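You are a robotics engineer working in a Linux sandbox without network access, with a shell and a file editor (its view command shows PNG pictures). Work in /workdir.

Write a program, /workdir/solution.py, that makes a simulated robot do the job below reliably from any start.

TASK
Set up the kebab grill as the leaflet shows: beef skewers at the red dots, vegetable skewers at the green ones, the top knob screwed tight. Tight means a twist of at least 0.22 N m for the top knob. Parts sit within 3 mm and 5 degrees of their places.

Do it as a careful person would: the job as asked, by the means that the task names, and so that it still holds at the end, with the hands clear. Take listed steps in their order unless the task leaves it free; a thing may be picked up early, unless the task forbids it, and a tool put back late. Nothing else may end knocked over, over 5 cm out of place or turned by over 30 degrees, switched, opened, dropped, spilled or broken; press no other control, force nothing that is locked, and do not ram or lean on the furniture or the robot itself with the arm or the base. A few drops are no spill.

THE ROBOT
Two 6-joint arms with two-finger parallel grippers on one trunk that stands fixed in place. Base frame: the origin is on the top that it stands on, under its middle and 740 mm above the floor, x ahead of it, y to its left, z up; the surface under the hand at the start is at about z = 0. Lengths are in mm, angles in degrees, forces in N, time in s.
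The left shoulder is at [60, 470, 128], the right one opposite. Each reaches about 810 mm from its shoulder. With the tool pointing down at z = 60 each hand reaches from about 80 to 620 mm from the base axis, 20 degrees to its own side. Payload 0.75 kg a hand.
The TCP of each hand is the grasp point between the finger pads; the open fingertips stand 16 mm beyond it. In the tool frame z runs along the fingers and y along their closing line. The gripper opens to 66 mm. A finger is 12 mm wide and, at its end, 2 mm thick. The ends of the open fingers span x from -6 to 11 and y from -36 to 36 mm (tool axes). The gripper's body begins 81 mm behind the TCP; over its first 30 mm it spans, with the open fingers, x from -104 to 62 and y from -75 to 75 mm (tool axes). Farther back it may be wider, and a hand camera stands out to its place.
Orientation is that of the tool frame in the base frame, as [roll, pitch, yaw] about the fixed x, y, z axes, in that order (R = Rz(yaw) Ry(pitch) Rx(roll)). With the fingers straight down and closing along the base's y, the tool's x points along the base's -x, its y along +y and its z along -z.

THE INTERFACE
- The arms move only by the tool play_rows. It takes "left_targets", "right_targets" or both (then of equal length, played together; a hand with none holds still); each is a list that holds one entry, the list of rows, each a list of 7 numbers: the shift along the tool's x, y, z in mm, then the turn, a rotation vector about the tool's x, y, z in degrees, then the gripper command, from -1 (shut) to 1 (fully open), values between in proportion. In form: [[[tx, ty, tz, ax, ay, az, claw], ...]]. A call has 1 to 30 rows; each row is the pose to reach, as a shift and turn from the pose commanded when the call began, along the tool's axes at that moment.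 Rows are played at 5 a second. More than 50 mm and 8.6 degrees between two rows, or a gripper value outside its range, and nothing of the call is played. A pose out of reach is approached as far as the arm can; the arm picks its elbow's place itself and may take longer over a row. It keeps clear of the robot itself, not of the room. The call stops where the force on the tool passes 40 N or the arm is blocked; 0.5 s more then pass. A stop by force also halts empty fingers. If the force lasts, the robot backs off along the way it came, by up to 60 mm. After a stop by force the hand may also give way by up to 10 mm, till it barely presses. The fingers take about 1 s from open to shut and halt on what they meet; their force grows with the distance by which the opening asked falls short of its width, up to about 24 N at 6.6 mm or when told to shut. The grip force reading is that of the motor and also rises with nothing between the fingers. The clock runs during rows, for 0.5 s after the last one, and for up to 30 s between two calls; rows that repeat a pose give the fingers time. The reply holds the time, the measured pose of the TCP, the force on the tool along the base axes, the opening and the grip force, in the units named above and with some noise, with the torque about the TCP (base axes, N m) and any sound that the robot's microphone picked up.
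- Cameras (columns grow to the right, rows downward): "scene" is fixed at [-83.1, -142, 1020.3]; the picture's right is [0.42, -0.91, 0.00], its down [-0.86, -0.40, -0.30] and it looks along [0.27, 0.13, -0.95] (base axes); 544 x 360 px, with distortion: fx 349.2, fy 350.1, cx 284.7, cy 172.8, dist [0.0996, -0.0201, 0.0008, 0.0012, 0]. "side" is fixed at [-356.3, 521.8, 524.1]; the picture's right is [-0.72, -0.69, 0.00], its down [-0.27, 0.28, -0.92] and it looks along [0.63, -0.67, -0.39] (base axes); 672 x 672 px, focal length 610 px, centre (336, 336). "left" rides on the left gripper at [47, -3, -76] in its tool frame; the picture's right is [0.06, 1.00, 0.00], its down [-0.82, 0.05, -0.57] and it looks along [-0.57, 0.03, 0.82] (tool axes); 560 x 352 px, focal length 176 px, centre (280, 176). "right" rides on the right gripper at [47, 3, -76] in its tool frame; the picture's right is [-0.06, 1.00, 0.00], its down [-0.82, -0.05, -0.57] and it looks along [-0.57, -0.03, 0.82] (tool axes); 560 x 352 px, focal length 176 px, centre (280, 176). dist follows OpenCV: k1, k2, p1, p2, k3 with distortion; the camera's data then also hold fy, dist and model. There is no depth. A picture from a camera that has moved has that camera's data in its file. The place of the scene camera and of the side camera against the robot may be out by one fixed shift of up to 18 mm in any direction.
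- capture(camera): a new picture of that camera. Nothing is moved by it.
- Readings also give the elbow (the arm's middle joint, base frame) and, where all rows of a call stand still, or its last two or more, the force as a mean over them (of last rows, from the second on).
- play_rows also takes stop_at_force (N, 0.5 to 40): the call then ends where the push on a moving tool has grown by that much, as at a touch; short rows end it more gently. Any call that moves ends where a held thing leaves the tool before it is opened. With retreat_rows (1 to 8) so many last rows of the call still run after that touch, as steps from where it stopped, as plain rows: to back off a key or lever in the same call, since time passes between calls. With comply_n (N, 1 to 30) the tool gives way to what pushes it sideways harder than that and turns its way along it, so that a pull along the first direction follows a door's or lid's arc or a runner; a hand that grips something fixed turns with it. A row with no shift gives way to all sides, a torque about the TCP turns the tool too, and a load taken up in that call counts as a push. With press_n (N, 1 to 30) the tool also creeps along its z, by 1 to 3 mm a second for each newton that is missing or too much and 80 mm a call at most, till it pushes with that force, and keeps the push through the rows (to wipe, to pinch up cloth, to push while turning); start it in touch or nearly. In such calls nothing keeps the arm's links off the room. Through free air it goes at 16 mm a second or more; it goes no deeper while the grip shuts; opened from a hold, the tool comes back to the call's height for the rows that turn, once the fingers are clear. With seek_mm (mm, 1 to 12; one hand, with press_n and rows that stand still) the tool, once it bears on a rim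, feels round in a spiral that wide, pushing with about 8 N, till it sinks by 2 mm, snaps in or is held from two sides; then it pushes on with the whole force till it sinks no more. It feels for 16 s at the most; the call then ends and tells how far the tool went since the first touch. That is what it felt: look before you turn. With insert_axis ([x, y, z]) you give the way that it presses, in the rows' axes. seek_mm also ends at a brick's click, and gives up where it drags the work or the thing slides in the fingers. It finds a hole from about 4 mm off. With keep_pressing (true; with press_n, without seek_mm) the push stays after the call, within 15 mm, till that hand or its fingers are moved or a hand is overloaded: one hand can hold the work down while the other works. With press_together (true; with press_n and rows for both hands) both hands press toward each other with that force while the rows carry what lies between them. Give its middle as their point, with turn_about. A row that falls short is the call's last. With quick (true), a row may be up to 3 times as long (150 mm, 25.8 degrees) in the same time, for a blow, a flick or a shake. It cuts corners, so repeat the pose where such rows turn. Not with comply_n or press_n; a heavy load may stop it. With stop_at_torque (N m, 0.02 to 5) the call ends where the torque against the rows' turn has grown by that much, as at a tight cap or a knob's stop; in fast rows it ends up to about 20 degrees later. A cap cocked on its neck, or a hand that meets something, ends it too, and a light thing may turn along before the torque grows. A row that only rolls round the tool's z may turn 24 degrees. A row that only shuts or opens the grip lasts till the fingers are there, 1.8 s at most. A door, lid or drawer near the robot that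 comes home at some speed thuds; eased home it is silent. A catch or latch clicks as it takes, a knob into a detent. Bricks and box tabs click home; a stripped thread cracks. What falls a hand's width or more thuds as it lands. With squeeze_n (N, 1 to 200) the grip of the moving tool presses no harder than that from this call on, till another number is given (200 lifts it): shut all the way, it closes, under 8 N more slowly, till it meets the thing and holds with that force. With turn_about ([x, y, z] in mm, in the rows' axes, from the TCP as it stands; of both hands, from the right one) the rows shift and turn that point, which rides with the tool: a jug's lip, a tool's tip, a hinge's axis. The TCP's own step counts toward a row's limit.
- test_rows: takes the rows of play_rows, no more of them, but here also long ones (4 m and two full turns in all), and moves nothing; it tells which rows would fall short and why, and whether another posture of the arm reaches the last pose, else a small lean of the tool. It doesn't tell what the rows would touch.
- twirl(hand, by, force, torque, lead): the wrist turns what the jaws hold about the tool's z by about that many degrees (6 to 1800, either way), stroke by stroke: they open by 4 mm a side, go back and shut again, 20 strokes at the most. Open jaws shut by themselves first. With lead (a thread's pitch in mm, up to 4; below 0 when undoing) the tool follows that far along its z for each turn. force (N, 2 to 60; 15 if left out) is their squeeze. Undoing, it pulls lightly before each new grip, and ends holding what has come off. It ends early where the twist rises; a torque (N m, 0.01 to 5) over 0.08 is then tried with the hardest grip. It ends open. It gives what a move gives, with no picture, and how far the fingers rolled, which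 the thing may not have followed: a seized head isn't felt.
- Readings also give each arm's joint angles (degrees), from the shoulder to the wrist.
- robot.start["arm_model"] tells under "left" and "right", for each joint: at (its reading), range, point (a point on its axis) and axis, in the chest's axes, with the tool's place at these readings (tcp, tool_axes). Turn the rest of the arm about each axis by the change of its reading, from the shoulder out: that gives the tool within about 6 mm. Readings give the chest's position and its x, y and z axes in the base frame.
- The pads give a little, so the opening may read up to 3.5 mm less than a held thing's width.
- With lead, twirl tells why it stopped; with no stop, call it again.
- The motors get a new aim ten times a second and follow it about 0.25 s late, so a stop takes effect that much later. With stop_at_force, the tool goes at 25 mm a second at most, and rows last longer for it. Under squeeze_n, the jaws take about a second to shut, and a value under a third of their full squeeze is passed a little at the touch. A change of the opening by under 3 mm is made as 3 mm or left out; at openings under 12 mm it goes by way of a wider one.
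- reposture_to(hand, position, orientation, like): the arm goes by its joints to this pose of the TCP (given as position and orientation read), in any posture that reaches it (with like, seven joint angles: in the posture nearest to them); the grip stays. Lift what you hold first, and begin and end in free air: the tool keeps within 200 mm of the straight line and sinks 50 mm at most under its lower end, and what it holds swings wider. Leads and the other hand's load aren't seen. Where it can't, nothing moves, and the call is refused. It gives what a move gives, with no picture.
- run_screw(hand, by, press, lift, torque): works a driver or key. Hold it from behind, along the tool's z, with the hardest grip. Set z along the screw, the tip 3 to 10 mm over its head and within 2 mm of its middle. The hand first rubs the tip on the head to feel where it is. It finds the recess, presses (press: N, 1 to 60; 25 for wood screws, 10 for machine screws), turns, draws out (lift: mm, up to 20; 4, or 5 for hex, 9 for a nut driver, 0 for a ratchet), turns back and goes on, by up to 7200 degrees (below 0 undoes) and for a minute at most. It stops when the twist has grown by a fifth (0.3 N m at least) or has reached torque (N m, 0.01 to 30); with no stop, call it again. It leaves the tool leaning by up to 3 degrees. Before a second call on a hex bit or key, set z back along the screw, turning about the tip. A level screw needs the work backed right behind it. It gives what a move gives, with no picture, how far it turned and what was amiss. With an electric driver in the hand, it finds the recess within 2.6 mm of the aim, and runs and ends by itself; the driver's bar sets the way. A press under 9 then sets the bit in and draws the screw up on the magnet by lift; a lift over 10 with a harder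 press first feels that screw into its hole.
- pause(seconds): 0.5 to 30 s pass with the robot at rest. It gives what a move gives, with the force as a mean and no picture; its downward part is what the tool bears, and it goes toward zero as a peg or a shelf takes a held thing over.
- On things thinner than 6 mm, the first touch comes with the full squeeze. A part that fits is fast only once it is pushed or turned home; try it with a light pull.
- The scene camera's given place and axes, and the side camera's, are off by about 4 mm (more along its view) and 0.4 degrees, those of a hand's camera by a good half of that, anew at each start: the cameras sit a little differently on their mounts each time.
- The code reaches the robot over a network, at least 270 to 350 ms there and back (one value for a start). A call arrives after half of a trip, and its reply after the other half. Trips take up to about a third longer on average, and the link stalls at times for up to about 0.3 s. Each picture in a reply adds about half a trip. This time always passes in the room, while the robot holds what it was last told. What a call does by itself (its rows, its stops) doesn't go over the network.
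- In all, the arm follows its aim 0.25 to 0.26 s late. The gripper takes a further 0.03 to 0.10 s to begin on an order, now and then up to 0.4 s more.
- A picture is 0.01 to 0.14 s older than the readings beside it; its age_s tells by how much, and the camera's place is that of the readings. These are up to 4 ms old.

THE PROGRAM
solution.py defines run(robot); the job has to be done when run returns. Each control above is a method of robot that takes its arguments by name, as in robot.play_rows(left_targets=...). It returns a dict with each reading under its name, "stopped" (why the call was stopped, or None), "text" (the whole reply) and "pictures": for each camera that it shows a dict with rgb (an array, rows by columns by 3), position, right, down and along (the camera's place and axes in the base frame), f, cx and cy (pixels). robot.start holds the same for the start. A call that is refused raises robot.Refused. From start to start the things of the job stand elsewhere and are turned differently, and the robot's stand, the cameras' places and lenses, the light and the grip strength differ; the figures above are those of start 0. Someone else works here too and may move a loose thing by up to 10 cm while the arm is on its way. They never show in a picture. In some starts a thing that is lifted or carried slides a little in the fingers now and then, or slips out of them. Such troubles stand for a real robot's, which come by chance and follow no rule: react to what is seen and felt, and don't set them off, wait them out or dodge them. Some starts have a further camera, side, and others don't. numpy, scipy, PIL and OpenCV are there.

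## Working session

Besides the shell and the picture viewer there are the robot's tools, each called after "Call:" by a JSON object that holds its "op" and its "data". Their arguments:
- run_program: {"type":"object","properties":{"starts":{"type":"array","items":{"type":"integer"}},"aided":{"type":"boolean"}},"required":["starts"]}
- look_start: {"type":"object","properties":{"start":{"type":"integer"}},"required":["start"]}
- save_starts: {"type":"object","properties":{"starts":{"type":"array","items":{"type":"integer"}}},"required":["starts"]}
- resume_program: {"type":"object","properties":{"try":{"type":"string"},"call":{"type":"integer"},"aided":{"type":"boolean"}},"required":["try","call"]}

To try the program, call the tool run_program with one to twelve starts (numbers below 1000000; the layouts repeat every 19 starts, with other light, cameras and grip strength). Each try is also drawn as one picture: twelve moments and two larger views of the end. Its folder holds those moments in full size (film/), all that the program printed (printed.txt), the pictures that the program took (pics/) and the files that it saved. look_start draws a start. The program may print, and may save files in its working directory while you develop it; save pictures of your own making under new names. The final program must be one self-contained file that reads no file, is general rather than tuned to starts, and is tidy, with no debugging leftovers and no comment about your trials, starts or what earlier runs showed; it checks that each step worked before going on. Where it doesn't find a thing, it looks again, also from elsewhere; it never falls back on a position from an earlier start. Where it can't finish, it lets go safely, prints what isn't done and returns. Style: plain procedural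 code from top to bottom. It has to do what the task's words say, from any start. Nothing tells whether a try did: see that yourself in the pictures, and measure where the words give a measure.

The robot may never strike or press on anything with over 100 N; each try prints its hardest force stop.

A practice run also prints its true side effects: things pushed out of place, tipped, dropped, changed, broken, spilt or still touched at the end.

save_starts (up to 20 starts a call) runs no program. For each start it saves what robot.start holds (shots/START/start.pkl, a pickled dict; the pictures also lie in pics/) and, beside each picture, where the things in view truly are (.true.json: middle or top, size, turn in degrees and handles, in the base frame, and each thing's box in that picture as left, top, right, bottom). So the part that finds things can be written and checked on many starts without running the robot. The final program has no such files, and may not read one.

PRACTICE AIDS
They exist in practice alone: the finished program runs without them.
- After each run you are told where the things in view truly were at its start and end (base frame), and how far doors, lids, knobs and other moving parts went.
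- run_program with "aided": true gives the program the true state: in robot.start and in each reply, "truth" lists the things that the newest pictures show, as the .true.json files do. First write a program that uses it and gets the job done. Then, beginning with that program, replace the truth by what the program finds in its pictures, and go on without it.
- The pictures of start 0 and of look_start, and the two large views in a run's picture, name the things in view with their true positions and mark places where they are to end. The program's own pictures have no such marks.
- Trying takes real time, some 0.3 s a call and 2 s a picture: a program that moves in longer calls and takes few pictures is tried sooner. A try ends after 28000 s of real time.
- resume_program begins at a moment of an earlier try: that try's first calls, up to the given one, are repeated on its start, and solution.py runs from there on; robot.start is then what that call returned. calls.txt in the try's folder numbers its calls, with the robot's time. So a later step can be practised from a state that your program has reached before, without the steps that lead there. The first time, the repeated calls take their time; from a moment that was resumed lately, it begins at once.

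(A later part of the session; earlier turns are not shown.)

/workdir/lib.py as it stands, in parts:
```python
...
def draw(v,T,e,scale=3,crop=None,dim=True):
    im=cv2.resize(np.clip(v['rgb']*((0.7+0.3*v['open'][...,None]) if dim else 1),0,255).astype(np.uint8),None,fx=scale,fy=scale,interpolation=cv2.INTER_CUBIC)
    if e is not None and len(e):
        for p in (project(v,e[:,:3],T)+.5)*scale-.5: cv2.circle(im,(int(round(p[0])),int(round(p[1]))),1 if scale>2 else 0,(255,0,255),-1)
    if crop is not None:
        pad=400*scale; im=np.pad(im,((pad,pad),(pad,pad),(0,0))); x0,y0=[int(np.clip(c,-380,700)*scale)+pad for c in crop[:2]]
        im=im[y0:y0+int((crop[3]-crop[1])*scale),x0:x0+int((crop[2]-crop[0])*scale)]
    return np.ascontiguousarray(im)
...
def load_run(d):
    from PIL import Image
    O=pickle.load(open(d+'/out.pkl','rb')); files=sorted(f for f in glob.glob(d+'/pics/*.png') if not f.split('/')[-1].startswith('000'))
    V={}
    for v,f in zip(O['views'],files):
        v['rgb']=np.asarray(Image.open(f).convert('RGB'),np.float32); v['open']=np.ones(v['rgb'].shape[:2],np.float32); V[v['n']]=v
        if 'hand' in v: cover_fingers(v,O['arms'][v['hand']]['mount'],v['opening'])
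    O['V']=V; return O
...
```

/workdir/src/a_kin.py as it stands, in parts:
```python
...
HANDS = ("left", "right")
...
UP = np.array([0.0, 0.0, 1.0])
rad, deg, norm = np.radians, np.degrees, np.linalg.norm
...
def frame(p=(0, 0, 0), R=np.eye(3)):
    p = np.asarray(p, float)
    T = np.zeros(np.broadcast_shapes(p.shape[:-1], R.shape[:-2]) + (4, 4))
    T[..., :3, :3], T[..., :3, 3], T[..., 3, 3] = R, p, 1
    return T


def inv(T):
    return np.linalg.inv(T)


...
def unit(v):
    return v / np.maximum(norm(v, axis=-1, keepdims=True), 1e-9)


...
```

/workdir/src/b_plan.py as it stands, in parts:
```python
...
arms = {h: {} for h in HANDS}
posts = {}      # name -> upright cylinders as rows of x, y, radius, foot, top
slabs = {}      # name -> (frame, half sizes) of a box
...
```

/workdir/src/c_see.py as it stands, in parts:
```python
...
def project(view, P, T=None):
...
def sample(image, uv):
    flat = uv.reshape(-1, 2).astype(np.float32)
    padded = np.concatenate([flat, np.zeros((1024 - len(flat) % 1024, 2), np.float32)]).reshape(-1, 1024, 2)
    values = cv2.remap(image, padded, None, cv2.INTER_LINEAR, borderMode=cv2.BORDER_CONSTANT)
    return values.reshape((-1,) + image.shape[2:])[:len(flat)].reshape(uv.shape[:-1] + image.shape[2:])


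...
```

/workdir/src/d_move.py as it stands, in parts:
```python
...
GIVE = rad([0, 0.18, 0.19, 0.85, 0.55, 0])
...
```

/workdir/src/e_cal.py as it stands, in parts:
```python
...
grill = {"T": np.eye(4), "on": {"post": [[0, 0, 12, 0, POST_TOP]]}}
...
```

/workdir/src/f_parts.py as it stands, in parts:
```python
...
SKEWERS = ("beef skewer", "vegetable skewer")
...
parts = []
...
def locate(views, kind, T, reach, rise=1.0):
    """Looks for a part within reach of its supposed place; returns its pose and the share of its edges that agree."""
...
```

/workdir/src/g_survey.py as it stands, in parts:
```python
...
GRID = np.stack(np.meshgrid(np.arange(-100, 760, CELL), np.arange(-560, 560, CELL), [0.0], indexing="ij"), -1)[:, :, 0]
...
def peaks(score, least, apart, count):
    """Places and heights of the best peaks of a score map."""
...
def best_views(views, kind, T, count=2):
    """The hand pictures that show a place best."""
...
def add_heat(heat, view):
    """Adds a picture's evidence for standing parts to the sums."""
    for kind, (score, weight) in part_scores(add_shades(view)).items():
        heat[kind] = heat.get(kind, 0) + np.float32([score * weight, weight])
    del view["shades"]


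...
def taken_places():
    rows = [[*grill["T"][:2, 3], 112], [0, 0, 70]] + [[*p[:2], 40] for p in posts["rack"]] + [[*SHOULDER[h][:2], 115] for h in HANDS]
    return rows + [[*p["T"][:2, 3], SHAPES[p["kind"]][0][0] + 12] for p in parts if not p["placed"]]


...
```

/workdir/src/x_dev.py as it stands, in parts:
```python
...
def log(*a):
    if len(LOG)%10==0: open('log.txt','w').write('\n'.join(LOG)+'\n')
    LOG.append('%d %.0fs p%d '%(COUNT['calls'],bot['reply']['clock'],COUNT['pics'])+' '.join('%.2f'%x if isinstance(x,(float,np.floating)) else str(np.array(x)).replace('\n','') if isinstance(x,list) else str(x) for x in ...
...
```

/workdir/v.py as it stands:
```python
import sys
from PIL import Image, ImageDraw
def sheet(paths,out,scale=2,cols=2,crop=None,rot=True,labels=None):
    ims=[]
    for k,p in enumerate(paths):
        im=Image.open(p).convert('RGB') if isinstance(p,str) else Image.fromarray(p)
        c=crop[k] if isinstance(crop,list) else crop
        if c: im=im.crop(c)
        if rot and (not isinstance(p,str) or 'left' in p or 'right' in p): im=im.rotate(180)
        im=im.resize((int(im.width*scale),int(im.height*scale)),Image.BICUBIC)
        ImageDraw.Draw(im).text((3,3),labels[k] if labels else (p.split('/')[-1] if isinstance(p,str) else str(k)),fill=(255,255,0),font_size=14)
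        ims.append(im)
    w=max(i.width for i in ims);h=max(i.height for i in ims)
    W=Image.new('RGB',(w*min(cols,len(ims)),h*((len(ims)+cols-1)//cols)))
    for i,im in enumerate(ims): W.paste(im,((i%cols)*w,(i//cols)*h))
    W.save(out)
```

View /workdir/view/a.png

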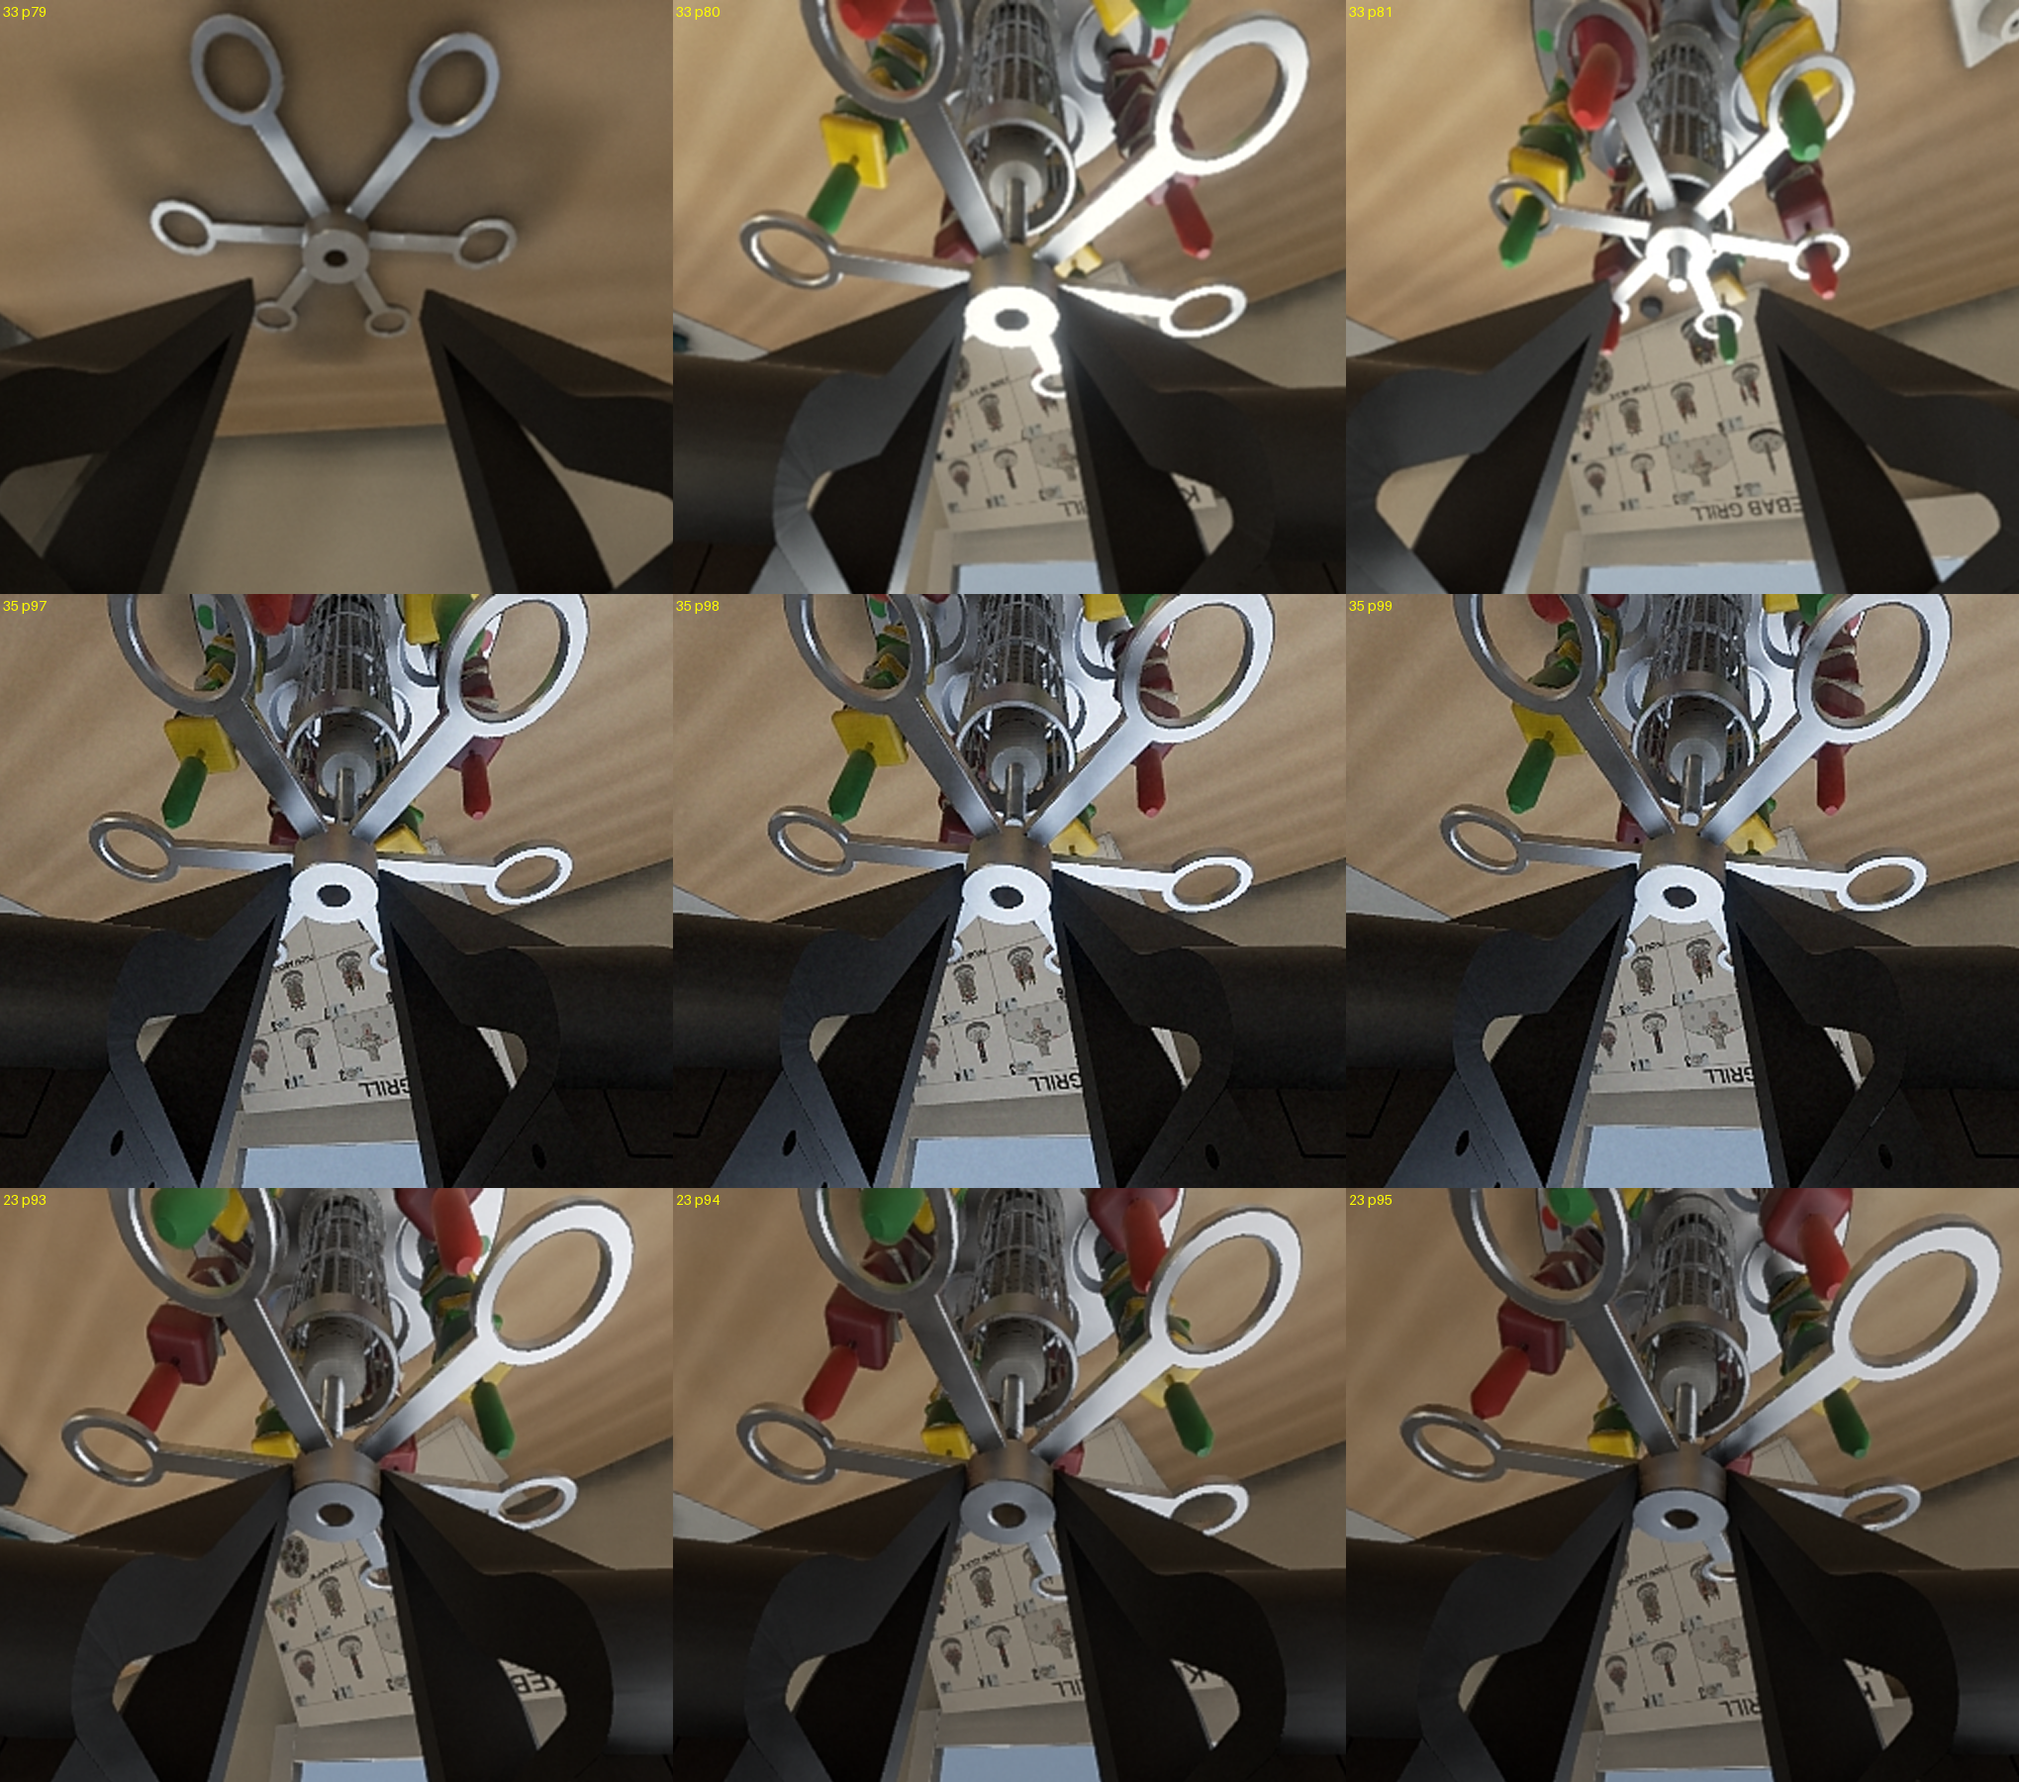

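```bash
cd /workdir && cat > t57.py <<'E'
from lib import *
for s,h in [(s,h) for s in (47,49) for h in HANDS]:
    R=[r for r in pickle.load(open('runs/rec%d.pkl'%s,'rb')) if r['h']==h]
    out=[]
    for j in range(6):
        X=[]
        for p,r in zip(R,R[1:]):
            g,aim,way,load=r['rows'][-1]; mv=r['q'][j]-p['q'][j]
            if abs(deg(mv))>1.5 and abs(way[j])==1: X.append((way[j],deg(r['q'][j]-g[j])))
        X=np.array(X); u,d=X[X[:,0]>0,1],X[X[:,0]<0,1]
        out.append('j%d %+.2f/%+.2f (%.2f)'%(j,np.median(u),np.median(d),1.48*np.median(np.abs(np.r_[u-np.median(u),d-np.median(d)]))))
    print(s,h,' '.join(out))
R=pickle.load(open('runs/rec49.pkl','rb'))
for r in R:
    if 198<=r['n']<=213 and r['h']=='left':
        g,aim,way,load=r['rows'][-1]; print(r['n'],deg(g)[:5],deg(r['q']-g)[:5],way[:5],deg(aim+GIVE*load-r['q'])[:5],load[1:3])
E
python t57.py
```

```text
47 left j0 -0.02/-0.01 (0.18) j1 +0.05/+0.09 (0.16) j2 -0.19/+0.03 (0.21) j3 +0.22/-0.03 (0.20) j4 -0.01/-0.09 (0.21) j5 -0.05/+0.03 (0.21)
47 right j0 +0.04/-0.01 (0.12) j1 -0.13/+0.05 (0.15) j2 -0.14/+0.05 (0.26) j3 -0.01/+0.07 (0.21) j4 -0.05/+0.12 (0.22) j5 +0.01/+0.16 (0.30)
49 left j0 -0.01/-0.02 (0.14) j1 -0.10/-0.02 (0.22) j2 +0.02/+0.05 (0.25) j3 +0.06/+0.00 (0.15) j4 -0.01/-0.00 (0.14) j5 +0.02/+0.08 (0.22)
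49 right j0 -0.10/+0.04 (0.09) j1 -0.02/+0.03 (0.16) j2 -0.11/-0.11 (0.25) j3 +0.02/-0.04 (0.23) j4 -0.08/+0.05 (0.23) j5 -0.05/+0.13 (0.27)
198 [-15.45 -28.91 108.81 -25.35 100.58] [-0.54  0.18 -0.43  0.24 -0.12] [-1. -1.  1.  1. -1.] [ 0.29 -0.49  0.85 -0.09  0.04] [1.49 3.24]
199 [-47.98  17.06  61.59 -24.16  94.12] [ 0.09 -0.74  0.65  0.18  0.11] [-1.   -1.    1.    0.81 -1.  ] [-0.34  0.12 -0.23 -0.05 -0.19] [6.06 3.33]
207 [-47.68  17.07  63.08 -24.6   93.38] [ 0.05 -0.74  0.1   0.03  0.01] [ 1.   -0.91  1.   -1.   -1.  ] [ 0.2   0.18  0.32 -0.18 -0.09] [6.07 3.34]
208 [-47.68  17.07  63.08 -24.6   93.38] [ 0.17  0.71  0.2  -0.13 -0.03] [ 1.  1.  1. -1. -1.] [ 0.08  0.5   0.22 -0.02 -0.05] [6.07 3.34]
209 [-47.68  17.07  63.08 -24.6   93.38] [ 0.15  0.61 -0.92 -0.16  0.35] [-1. -1. -1. -1. -1.] [-0.53 -1.2   0.34  0.01 -0.43] [6.07 3.34]
210 [-47.68  17.07  63.08 -24.6   93.38] [ 0.15  0.25 -1.11 -0.26  0.43] [-1. -1. -1. -1. -1.] [-0.53 -0.84  0.53  0.08 -0.27] [6.07 3.34]
211 [-47.68  17.07  63.08 -24.6   93.38] [ 0.03 -0.28  1.03  0.15 -0.5 ] [-1. -1.  1.  1. -1.] [-0.42 -0.51  0.12  0.17  0.31] [6.07 3.34]
212 [-47.68  16.51  67.19 -24.56  90.16] [-0.07 -1.46  0.57 -0.2  -0.3 ] [-1. -1.  1.  1. -1.] [-0.31  0.67  0.58  0.52  0.11] [6.05 3.36]
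213 [-47.68  17.48  60.72 -24.66  95.16] [-0.19 -0.26  0.98  0.12 -0.46] [-1.    1.   -1.    0.11  1.  ] [-0.19  0.69 -0.67  0.07  0.43] [6.08 3.31]
```

```bash
cd /workdir && cat > t58.py <<'E'
from lib import *
FOOD = {SKEWERS[0]: ((40, 62), (69, 91), (98, 120), (127, 149)), SKEWERS[1]: ((40, 58), (76, 99), (116, 140))}
def food_map(view, kind):
    r, g, b = np.moveaxis(np.log(view["rgb"] + 6), -1, 0)
    tint = np.minimum(r - g, r - 2 * g + b) if kind == SKEWERS[0] else 1.5 * np.minimum(g - r, g - b)
    return np.clip((tint - 0.15) / 0.3, 0, 1)
def facing(view, poses, u, z):
    """Picture places of points beside the axes of the poses, in planes that face the camera."""
    axis = poses[:, None, :3, 2]
    side = unit(np.cross(axis, view["T"][:3, 3] - poses[:, None, :3, 3]))
    return project(view, poses[:, None, :3, 3] + u.reshape(-1, 1) * side + z.reshape(-1, 1) * axis)
def food_scores(view, kind, poses):
    u, z = np.meshgrid(np.arange(-20, 21, 2.5), np.arange(28, 150, 2.5))
    inside = np.any([(z > a) & (z < b) for a, b in FOOD[kind]], 0)
    weight = (np.where(inside, np.cos(u * np.pi / 25), -0.6 * (np.abs(u) < 11)) * (175 - z)).ravel()
    image = np.dstack([food_map(view, kind) * view["open"], view["open"]]); out=[]
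    for T in np.array_split(poses, 1 + len(poses) // 200):
        food, seen = np.moveaxis(sample(image, facing(view, T, u, z)), -1, 0)
        out.append(food @ weight / np.maximum(seen @ np.maximum(weight, 0), 0.4 * np.maximum(weight, 0).sum()))
    return np.concatenate(out)
def rod_scores(view, poses):
    u, z = np.meshgrid([-2.8, 0, 2.8], np.arange(6, 32, 1.5))
    left, rod, right = np.moveaxis(sample(view["rgb"], facing(view, poses, u, z)).reshape(len(poses), -1, 3, 3), 2, 0)
    return norm(np.median(2 * rod - left - right, 1), axis=-1) - norm(np.median(left - right, 1), axis=-1)
def swung(view, T, pivot, angles, rises):
    axis = unit(np.cross(T[:3, 2], np.cross(view["T"][:3, 3] - T[:3, 3], T[:3, 2]))) @ T[:3, :3]
    return T @ frame(pivot * UP, Rotation.from_rotvec(angles[:, None] * axis).as_matrix()) @ frame(np.outer(rises - pivot, UP))
if __name__=='__main__':
  for s in (47,49):
    O=load_run('runs/010_start%d'%s)
    for n,v in O['V'].items():
        if v.get('side') and v['kind']!='knob':
            T=v['holder']@inv(v['G1']); t0=time.time()
            d,dz=(a.ravel() for a in np.meshgrid(np.arange(-36,36.1,1),np.arange(-12,12.1,1.5)))
            sc=food_scores(v,v['kind'],swung(v,T,165,d/165,dz)); k=np.argmax(sc)
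            dd=d[k]+np.arange(-4,4.1,.25); r=rod_scores(v,swung(v,T,165,dd/165,0*dd+dz[k])); j=np.argmax(r*np.exp(-.5*((dd-d[k])/2.5)**2))
            print(s,n,'food %.2f d %.1f dz %.1f | next %.2f | rod %.0f d %.1f'%(sc[k],d[k],dz[k],sc[(np.abs(d-d[k])>12)].max(),r[j],dd[j]),'%.2fs'%(time.time()-t0))
E
python t58.py
```

```text
47 43 food 0.86 d 0.0 dz -1.5 | next 0.50 | rod 116 d -0.8 0.19s
47 44 food 0.89 d 1.0 dz -3.0 | next 0.58 | rod 62 d -0.5 0.22s
47 45 food 0.87 d 1.0 dz -4.5 | next 0.57 | rod 8 d 3.0 0.19s
47 52 food 0.87 d 0.0 dz 3.0 | next 0.37 | rod 95 d 1.5 0.19s
47 53 food 0.80 d 2.0 dz -1.5 | next 0.46 | rod 83 d -0.8 0.20s
47 54 food 0.58 d 3.0 dz -4.5 | next 0.44 | rod 10 d 3.2 0.20s
47 61 food 0.72 d -2.0 dz -1.5 | next 0.45 | rod 3 d -3.0 0.21s
47 62 food 0.47 d 1.0 dz -4.5 | next 0.27 | rod 106 d -1.5 0.20s
47 63 food 0.52 d -1.0 dz -6.0 | next 0.34 | rod 10 d -3.2 0.19s
49 43 food 0.89 d -1.0 dz 3.0 | next 0.56 | rod 26 d -2.0 0.16s
49 44 food 0.92 d 0.0 dz 1.5 | next 0.61 | rod 232 d -1.2 0.16s
49 45 food 0.92 d 3.0 dz 0.0 | next 0.63 | rod 258 d 0.8 0.15s
49 53 food 0.73 d 1.0 dz 3.0 | next 0.42 | rod 106 d 0.2 0.17s
49 54 food 0.78 d 3.0 dz -1.5 | next 0.36 | rod 66 d 0.5 0.16s
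49 55 food 0.70 d 5.0 dz -4.5 | next 0.40 | rod 18 d 7.0 0.16s
49 62 food 0.88 d 2.0 dz 0.0 | next 0.36 | rod 151 d 1.0 0.16s
49 63 food 0.50 d 2.0 dz -4.5 | next 0.33 | rod 189 d -0.2 0.16s
49 64 food 0.43 d 2.0 dz -9.0 | next 0.30 | rod -8 d -1.8 0.16s
```

```bash
cd /workdir && cat > t59.py <<'E'
from lib import *
ims=[];labs=[]
for s in (38,39,40,41,43,46,56):
    O=load_run('runs/010_start%d'%s)
    for n,v in O['V'].items():
        if v.get('fallen') in sys.argv[1:]:
            ts=[t for t in O['truth'][n] if v['fallen'].split()[0] in t['name'] and (t.get('tilt',0)>10 or v['fallen']!='cup' and 'skewer' not in v['fallen'])]
            ps=[project(v,np.array(t['centre'],float)) for t in ts]
            uv=min(ps,key=lambda p:norm(p-[280,176])) if ps else np.array([280,176])
            ims.append(draw(v,None,None,2,(uv[0]-50,uv[1]-50,uv[0]+50,uv[1]+50),False)); labs.append('%d p%d %s'%(s,n,[t.get('tilt') for t in ts][:3]))
sheet(ims,'view/a.png',1,9,rot=False,labels=labs); print(len(ims)); print(O['truth'][24][:30])
E
python t59.py cup collar knob | cut -c1-1800
```

```text
56
[{'name': 'kebab grill base', 'centre': [234.0, 17.0, 127.0], 'size': [206.0, 206.0, 254.0], 'yaw': 39.0, 'tilt': 0, 'foot_top_z': [0.0, 254.0]}, {'name': 'heater collar', 'centre': [430.0, -221.0, 10.0], 'size': [56.0, 56.0, 20.0], 'yaw': 43.0, 'tilt': 0, 'foot_top_z': [0.0, 20.0]}, {'name': 'heater guard', 'centre': [462.0, 0.0, 82.0], 'size': [46.0, 46.0, 164.0], 'yaw': -171.0, 'tilt': 0, 'foot_top_z': [0.0, 164.0]}, {'name': 'drip cup', 'centre': [244.0, -201.0, 21.0], 'size': [52.0, 49.0, 42.0], 'yaw': 104.0, 'tilt': 0, 'foot_top_z': [0.0, 42.0]}, {'name': 'beef skewer', 'centre': [235.0, 292.0, 107.0], 'size': [27.0, 26.0, 190.0], 'yaw': -92.0, 'tilt': 1, 'foot_top_z': [12.0, 202.0]},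 {'name': 'drip cup', 'centre': [96.0, -224.0, 21.0], 'size': [52.0, 49.0, 42.0], 'yaw': -84.0, 'tilt': 0, 'foot_top_z': [0.0, 42.0]}, {'name': 'vegetable skewer', 'centre': [233.0, 230.0, 107.0], 'size': [27.0, 26.0, 190.0], 'yaw': -92.0, 'tilt': 1, 'foot_top_z': [12.0, 202.0]}, {'name': 'drip cup', 'centre': [344.0, -127.0, 21.0], 'size': [52.0, 49.0, 42.0], 'yaw': -94.0, 'tilt': 0, 'foot_top_z': [0.0, 42.0]}, {'name': 'beef skewer', 'centre': [295.0, 227.0, 107.0], 'size': [27.0, 26.0, 190.0], 'yaw': -92.0, 'tilt': 1, 'foot_top_z': [12.0, 202.0]}, {'name': 'drip cup', 'centre': [383.0, -328.0, 21.0], 'size': [52.0, 49.0, 42.0], 'yaw': 166.0, 'tilt': 0, 'foot_top_z': [0.0, 42.0]}, {'name': 'vegetable skewer', 'centre': [297.0, 289.0, 107.0], 'size': [27.0, 26.0, 190.0], 'yaw': -92.0, 'tilt': 1, 'foot_top_z': [12.0, 202.0]}, {'name': 'drip cup', 'centre': [469.0, -390.0, 21.0], 'size': [52.0, 49.0, 42.0], 'yaw': -151.0, 'tilt': 0, 'foot_top_z': [0.0, 42.0]}, {'name': 'beef skewer', 'centre': [235.0, -155.0, 13.0], 'size': [27.0, 26.0, 190.0], 'yaw': -94.0, 'tilt': 90, 'foot_top_z': [
```

View /workdir/view/a.png

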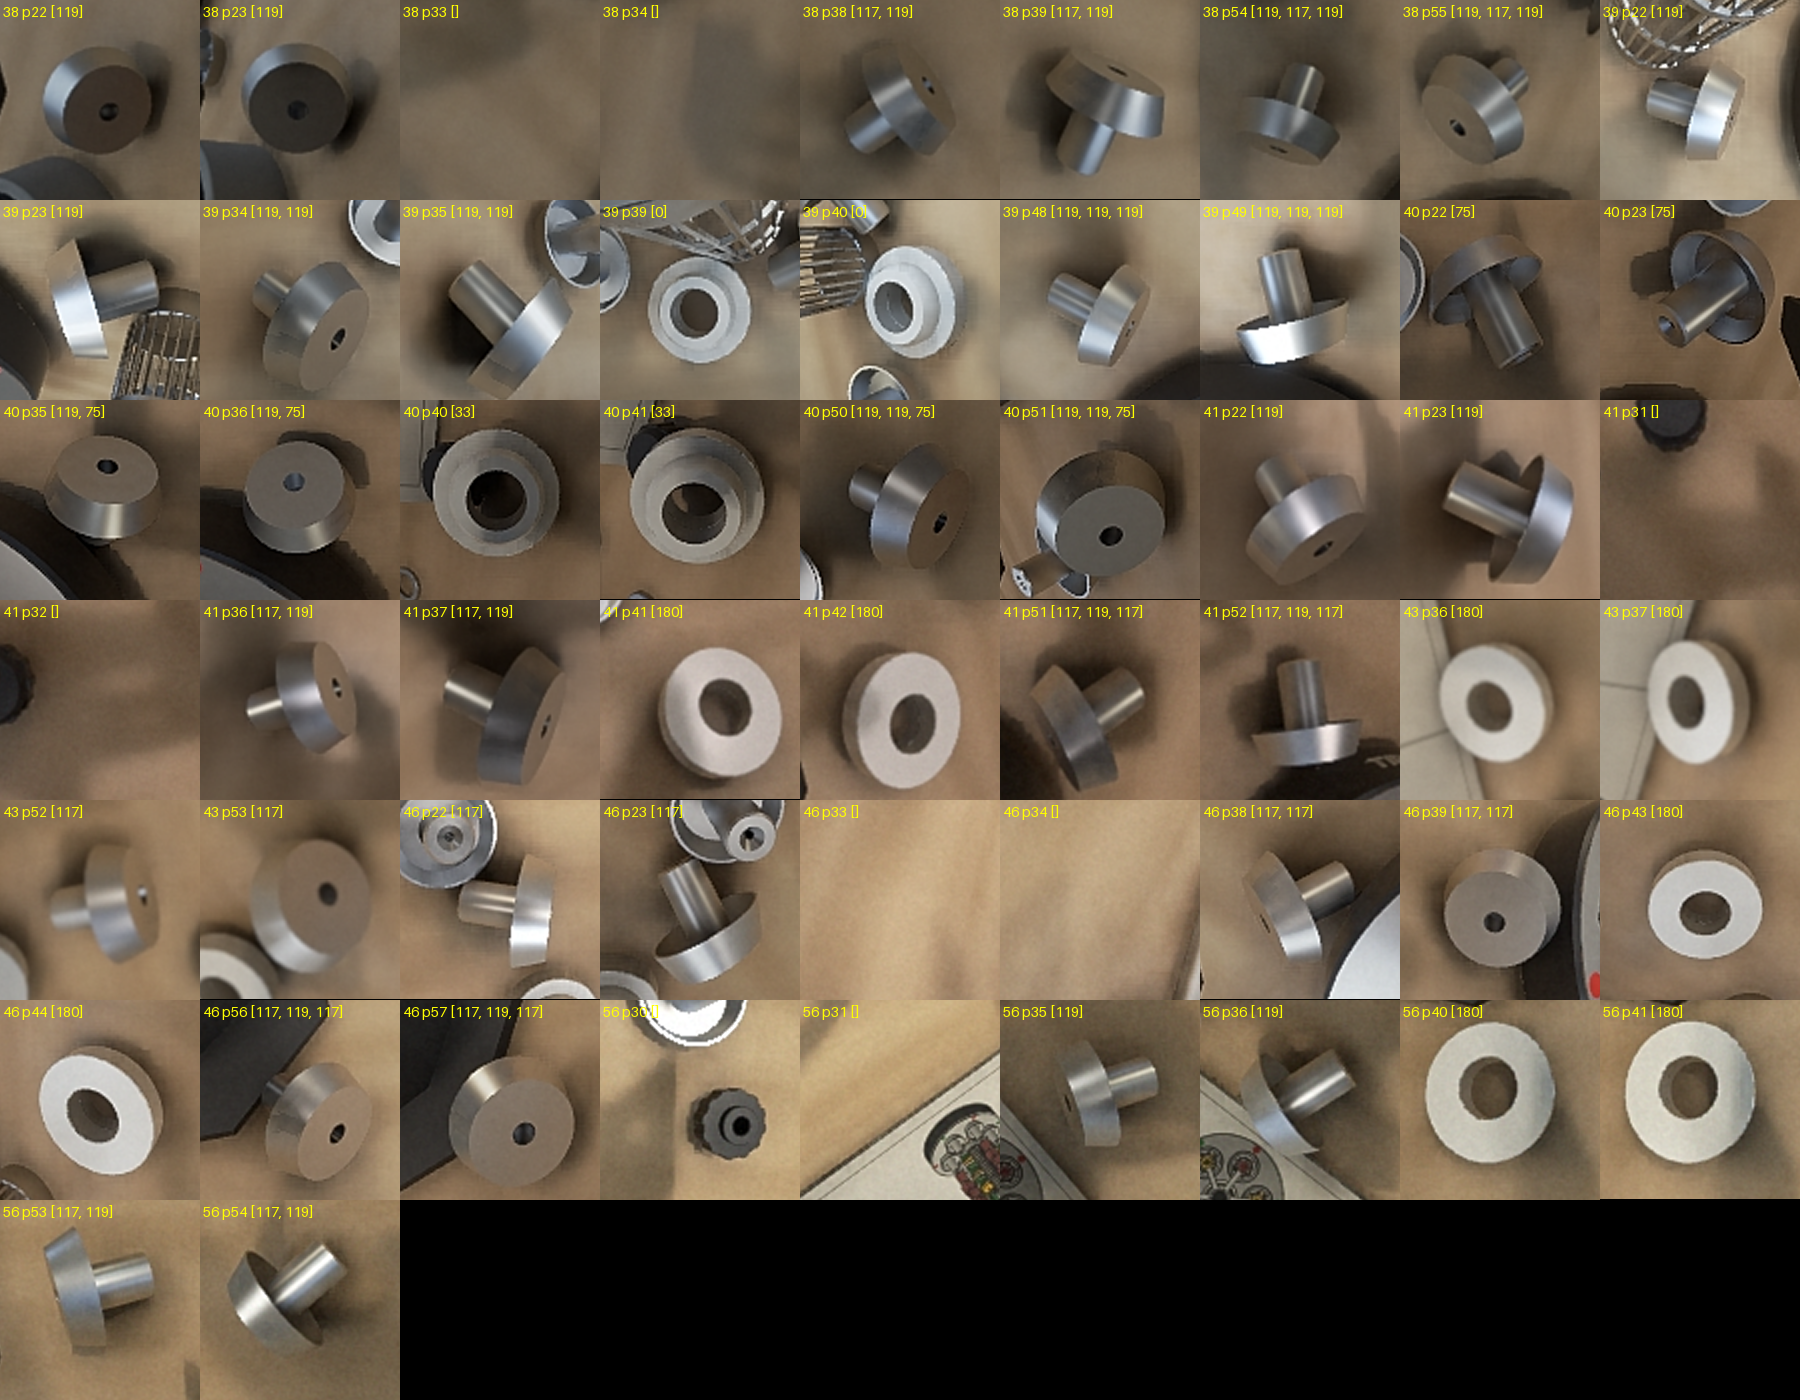

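```bash
cd /workdir && tail -22 runs/010_start44/log.txt | cut -c1-160 | head -14; grep -B6 "left the tool" runs/010_start41/log.txt | cut -c1-140| head -9; for s in 20 34 21; do grep -h -B4 "left the tool\|has left" runs/009_start$s/log.txt | cut -c1-140 | head -6; grep -c MOUNT runs/009_start$s/log.txt; done; python - <<'E'
import pickle
O=pickle.load(open('/workdir/runs/010_start43/out.pkl','rb'))
for n in (1,9,17,18): print(n,[t['centre'][:2] for t in O['truth'][n] if 'cup' in t['name']])
E
```

```text
99 295s p25 both [-0.5 -0.4 -0.6]
102 301s p25 shut [ 0.3  0.3 -2.3] 43.70 33.20
103 304s p25 bring True 22.25 [ 60.1   9.8  51.8  25.4  74.6 150.6]
104 304s p25 play_rows | stopped in row 8 (right hand): the held thing left the tool; the commanded pose is now the measured one | 
ce) @ turns, top)]
                 ~~~~~^^^^^^^^^^^^^^^^^^^^^^^^^^^^^^^^^^^^^^^^^^^^
  File "solution.py", line 1339, in bring
    if travel(h, qs[k], 14, level):
       ~~~~~~^^^^^^^^^^^^^^^^^^^^^
  File "solution.py", line 587, in travel
    follow(h, path, 0.7 if len(arm["load"]) else 1.0)
    ~~~~~~^^^^^^^^^^^^^^^^^^^^^^^^^^^^^^^^^^^^^^^^^^^
  File "solution.py", line 528, in follow
    if play(h, np.stack([np.interp(t, s, path[:, j]) for j in range(6)], 1), **options):
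169 467s p45 TROUBLE there is no way to the place of the vegetable skewer
172 477s p45 MOUNT guard 1 None left 18.88
176 488s p46 locate guard 1 0.74 [-1.5 -0.2 -0.5]
178 491s p47 locate guard 1 0.67 [0.5 0.2 1.4]
178 491s p47 both [-0.3  0.   0.3]
181 497s p47 shut [ 0.6 -0.3 -1.4] 44.60 22.00
182 497s p47 play_rows | stopped in row 8 (left hand): the held thing left the tool; the commanded pose is now the measured one | 
182 499s p47 TROUBLE a move was stopped in row 8 (left hand): the held thing left the tool; the commanded pose is now the measured one
220 627s p40 locate cup 2 0.67 [0.2 0.9 0.1]
222 630s p41 locate cup 2 0.93 [ 0.2 -0.7 -0.9]
222 630s p41 both [0.4 0.3 1.4]
225 636s p41 shut [ 0.6 -1.  -1.7] 17.20 23.80
226 636s p41 play_rows | stopped in row 7 (right hand): the held thing left the tool; the commanded pose is now the measured one | 
226 638s p41 TROUBLE a move was stopped in row 7 (right hand): the held thing left the tool; the commanded pose is now the measured one
8
119 389s p24 locate cup 1 0.80 [-0.4  0.8  0.4]
121 392s p25 locate cup 1 0.86 [-0.4  0.2  0.8]
121 392s p25 both [ 0.1 -0.  -0.1]
124 398s p25 shut [ 0.8 -0.4 -0.6] 16.80 32.90
125 398s p25 play_rows | stopped in row 8 (left hand): the held thing left the tool; the commanded pose is now the measured one | 
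125 401s p25 TROUBLE a move was stopped in row 8 (left hand): the held thing left the tool; the commanded pose is now the measured one
12
63 211s p18   at 164.00 [  0.1   0.1 163.7] [2.8 2.7 0.3]
64 213s p18   at 142.62 [  0.6   0.5 143.6] [0.3 0.8 1.6]
65 216s p18   at 121.25 [  0.3  -0.  121.6] [ 0.6  0.5 -0.2]
66 218s p18   at 99.88 [  0.3   0.2 100.9] [0.  1.3 0.4]
67 218s p18 play_rows | stopped in row 6 (right hand): the held thing left the tool; the commanded pose is now the measured one | 
67 220s p18 TROUBLE a move was stopped in row 6 (right hand): the held thing left the tool; the commanded pose is now the measured one
1
1 [[202.0, -194.0], [174.0, -292.0], [290.0, -184.0], [318.0, -268.0], [378.0, -172.0], [246.0, -275.0]]
9 [[202.0, -194.0], [174.0, -292.0], [290.0, -184.0], [318.0, -268.0], [378.0, -172.0], [246.0, -275.0]]
17 [[202.0, -194.0], [174.0, -292.0], [290.0, -184.0], [318.0, -268.0], [378.0, -172.0], [246.0, -275.0]]
18 [[202.0, -194.0], [174.0, -292.0], [290.0, -184.0], [318.0, -268.0], [378.0, -172.0], [246.0, -275.0]]
```

```bash
cd /workdir && cat > t60.py <<'E'
from lib import *
ims=[];labs=[]
for s,ns in ((43,(18,)),(39,(38,)),(40,(49,)),(46,(50,)),(56,(52,)),(38,(53,))):
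    O=load_run('runs/010_start%d'%s)
    for n in ns:
        v=O['V'][n]; ims.append(draw(v,None,None,2,(60,0,400,300),False)); labs.append('%d p%d'%(s,n))
sheet(ims,'view/a.png',1,3,rot=False,labels=labs)
E
python t60.py
```

```text
(no output)
```

View /workdir/view/a.png

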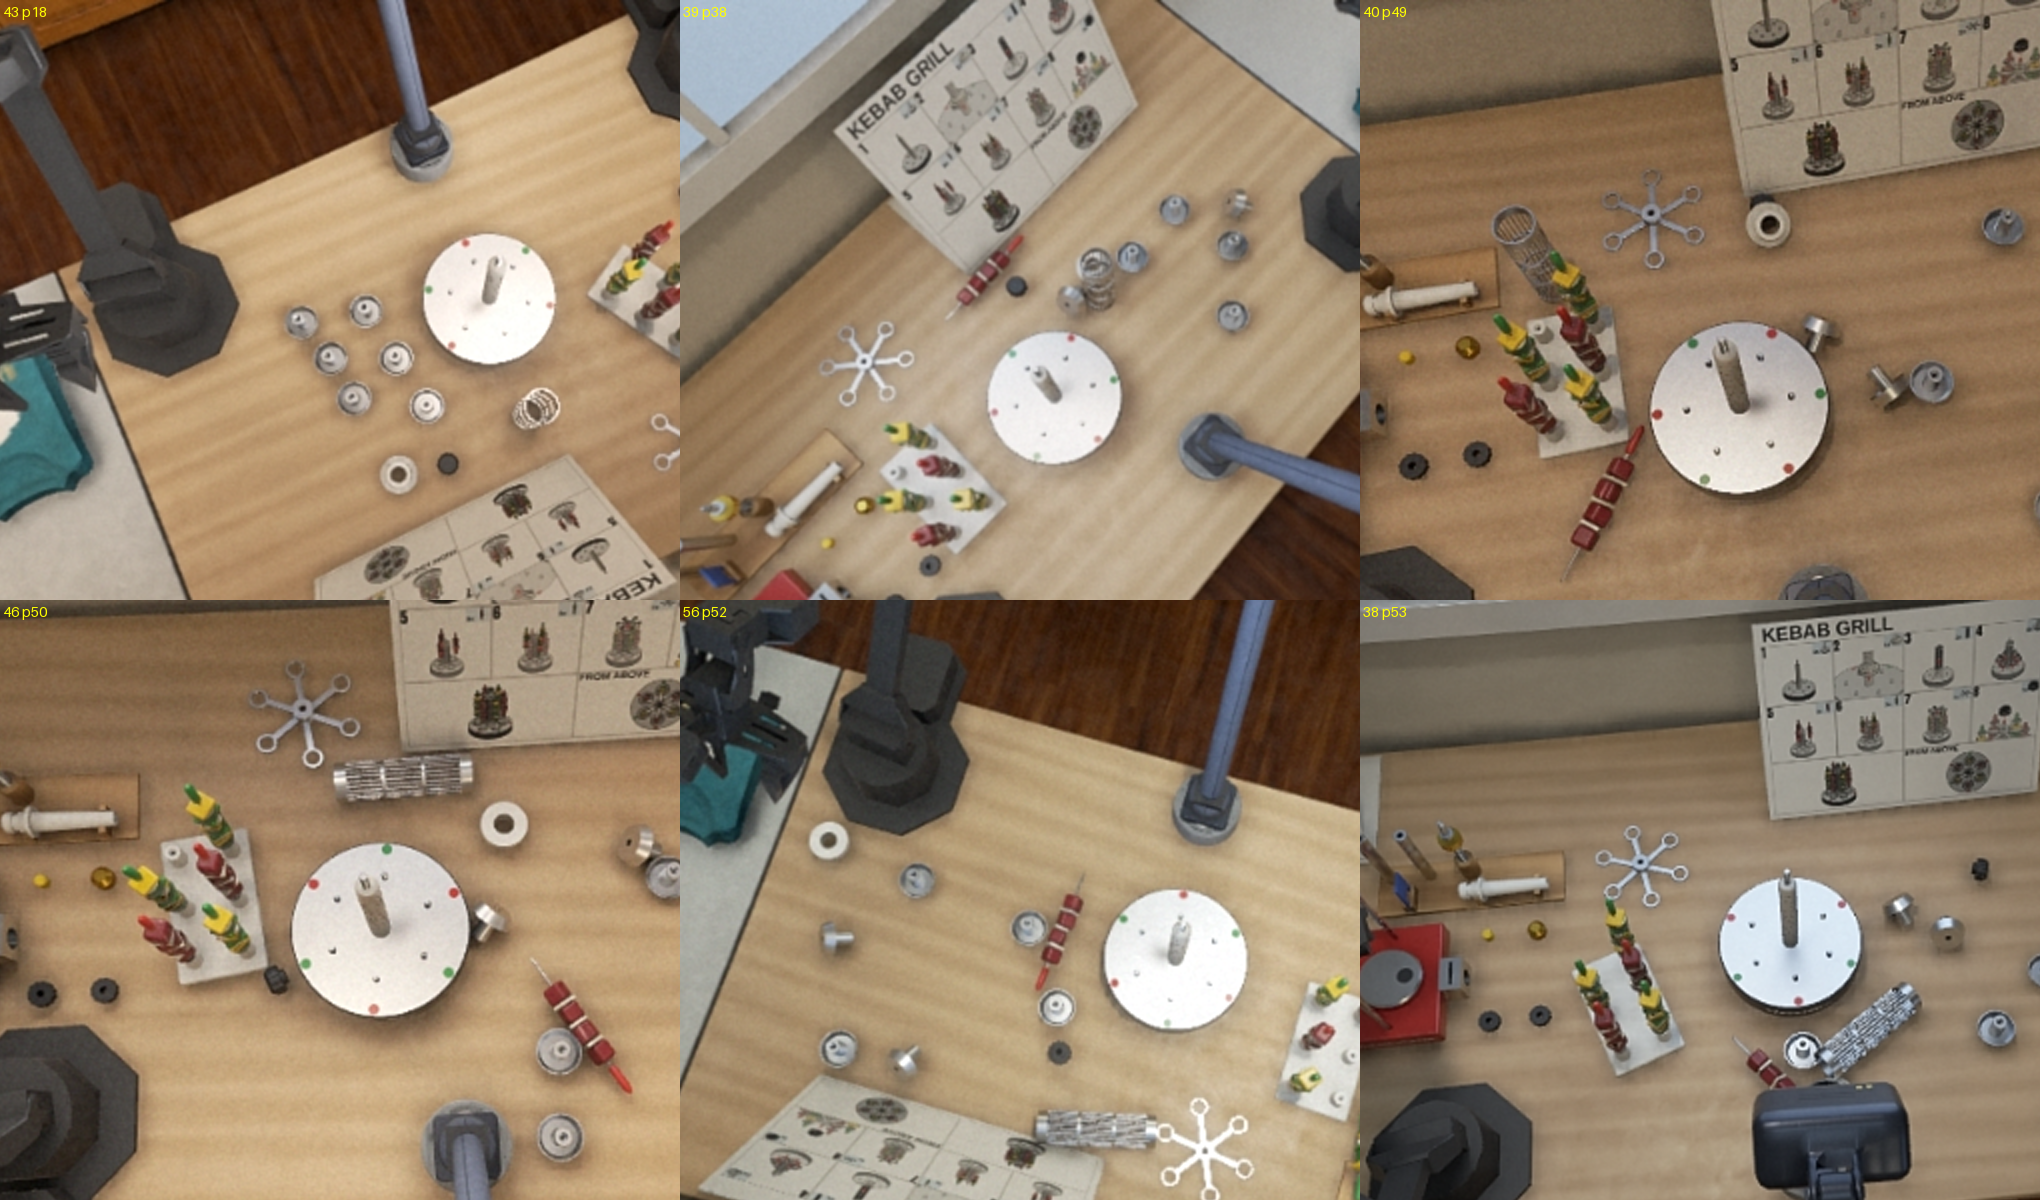

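```bash
cd /workdir && cat > t61.py <<'E'
from lib import *
O=load_run('runs/010_start43'); S=pickle.loads(O['states'][min(O['states'])]); arms.update(S['arms']); grill.update(S['grill']); posts.update({k:v for k,v in S['posts'].items() if 'cup' not in k and 'knob' not in k}); slabs.update(S['slabs'])
parts[:]=[p for p in S['parts'] if p['kind'] not in('cup','knob')]
views=[v for n,v in O['V'].items() if n<18 and 'hand' in v and v.get('sight') is not None]; print([v['n'] for v in views])
heat={}
for v in [O['V'][18]]+views: add_heat(heat,v)
score=heat['cup'][0]/(heat['cup'][1]+.2)
score[(GRID[..., 0] < -25) | (np.abs(GRID[..., 1]) > 520)] = 0
for x, y, r in taken_places(): score[np.hypot(GRID[..., 0] - x, GRID[..., 1] - y) < r] = 0
for at,hgt in peaks(score,.15,40,12):
    T=frame(at); sh=best_views(views,'cup',T); r=locate(sh,'cup',T,12) if sh else (T,0); print(at,hgt,[v['n'] for v in sh],r[0][:3,3],r[1])
E
python t61.py; head -24 runs/010_start43/log.txt | cut -c1-150
```

```text
[2, 3, 4, 5, 6, 7, 8, 10, 11, 12, 13, 14, 15, 16]
[ 380.  -172.5    0. ] 0.889563798904419 [16, 14] [ 379.62 -171.67   -0.12] 0.7231638418079096
[ 292.5 -182.5    0. ] 0.872003436088562 [16, 10] [ 293.25 -181.67   -2.01] 0.5789473684210527
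[ 317.5 -267.5    0. ] 0.8404404520988464 [16, 10] [ 320.14 -267.22   -2.54] 0.8082191780821918
[ 202.5 -195.     0. ] 0.8377130031585693 [11, 15] [ 204.4  -193.24   -0.88] 0.7027027027027027
[ 172.5 -292.5    0. ] 0.8069456219673157 [11, 15] [ 176.51 -290.3    -0.04] 0.6901840490797546
[ 247.5 -275.     0. ] 0.7997768521308899 [10, 11] [ 247.81 -274.07   -1.64] 0.6295180722891566
[ 690.  -462.5    0. ] 0.28703126311302185 [13, 2] [ 696.46 -469.99   -1.48] 0.30685920577617326
[ 560. -415.    0.] 0.2752614915370941 [13, 4] [ 551.16 -420.96   -0.38] 0.2563291139240506
[565.  -27.5   0. ] 0.2515573799610138 [7, 15] [558.4  -30.72  -0.6 ] 0.16611295681063123
[310. 485.   0.] 0.21842163801193237 [5, 12] [308.25 474.22   0.51] 0.49206349206349204
[462.5 455.    0. ] 0.2107854187488556 [3, 5] [464.9  451.23   0.64] 0.4416403785488959
[ 480. -170.    0.] 0.20919811725616455 [12, 13] [ 475.49 -172.85   -0.68] 0.3470031545741325
7 13s p1 keys ['stopped', 'text', 'taken', 'truth', 'pictures']
9 19s p2 sight left 6.26
13 35s p3 sight left 9.76
16 46s p4 sight left 1.57
18 52s p5 sight left 0.96
21 64s p6 sight left 1.33
24 77s p7 sight left 0.41
28 92s p8 sight left 0.79
33 108s p10 sight right 23.59
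37 126s p11 sight right 10.33
40 135s p12 sight right 3.06
43 143s p13 sight right 1.10
46 155s p14 sight right 0.59
50 170s p15 sight right 0.77
53 183s p16 sight right 2.69
56 193s p17 misfit [1.  0.5 0.5 0.9 0.6 0.4 0.9 1.1 0.9 0.6 1.2 0.8 0.7 1.5]
58 217s p18 peer right 1.00 176.25 [-0.6 -0.1  0.8] 1.00
59 217s p19 doubt cup 0.17 [ 551.9 -407.5    0.2]
61 227s p19 peer left 1.00 319.35 [-0.5  0.4  0.8] 1.00
62 227s p20 doubt cup 0.34 [558.8 -19.   -0.1]
62 227s p20 survey be399,194 be426,278 be315,221 ve370,250 ve454,223 ve343,166 st605,173 gu458,-37 co453,-253 cu320,-267 cu379,-171 cu204,-193 cu176,-
62 227s p20 CHECKPOINT survey
62 227s p20 MOUNT cup 1 0 right 16.67
66 240s p21 locate cup 1 0.69 [-0.  -0.1 -1.8]
```

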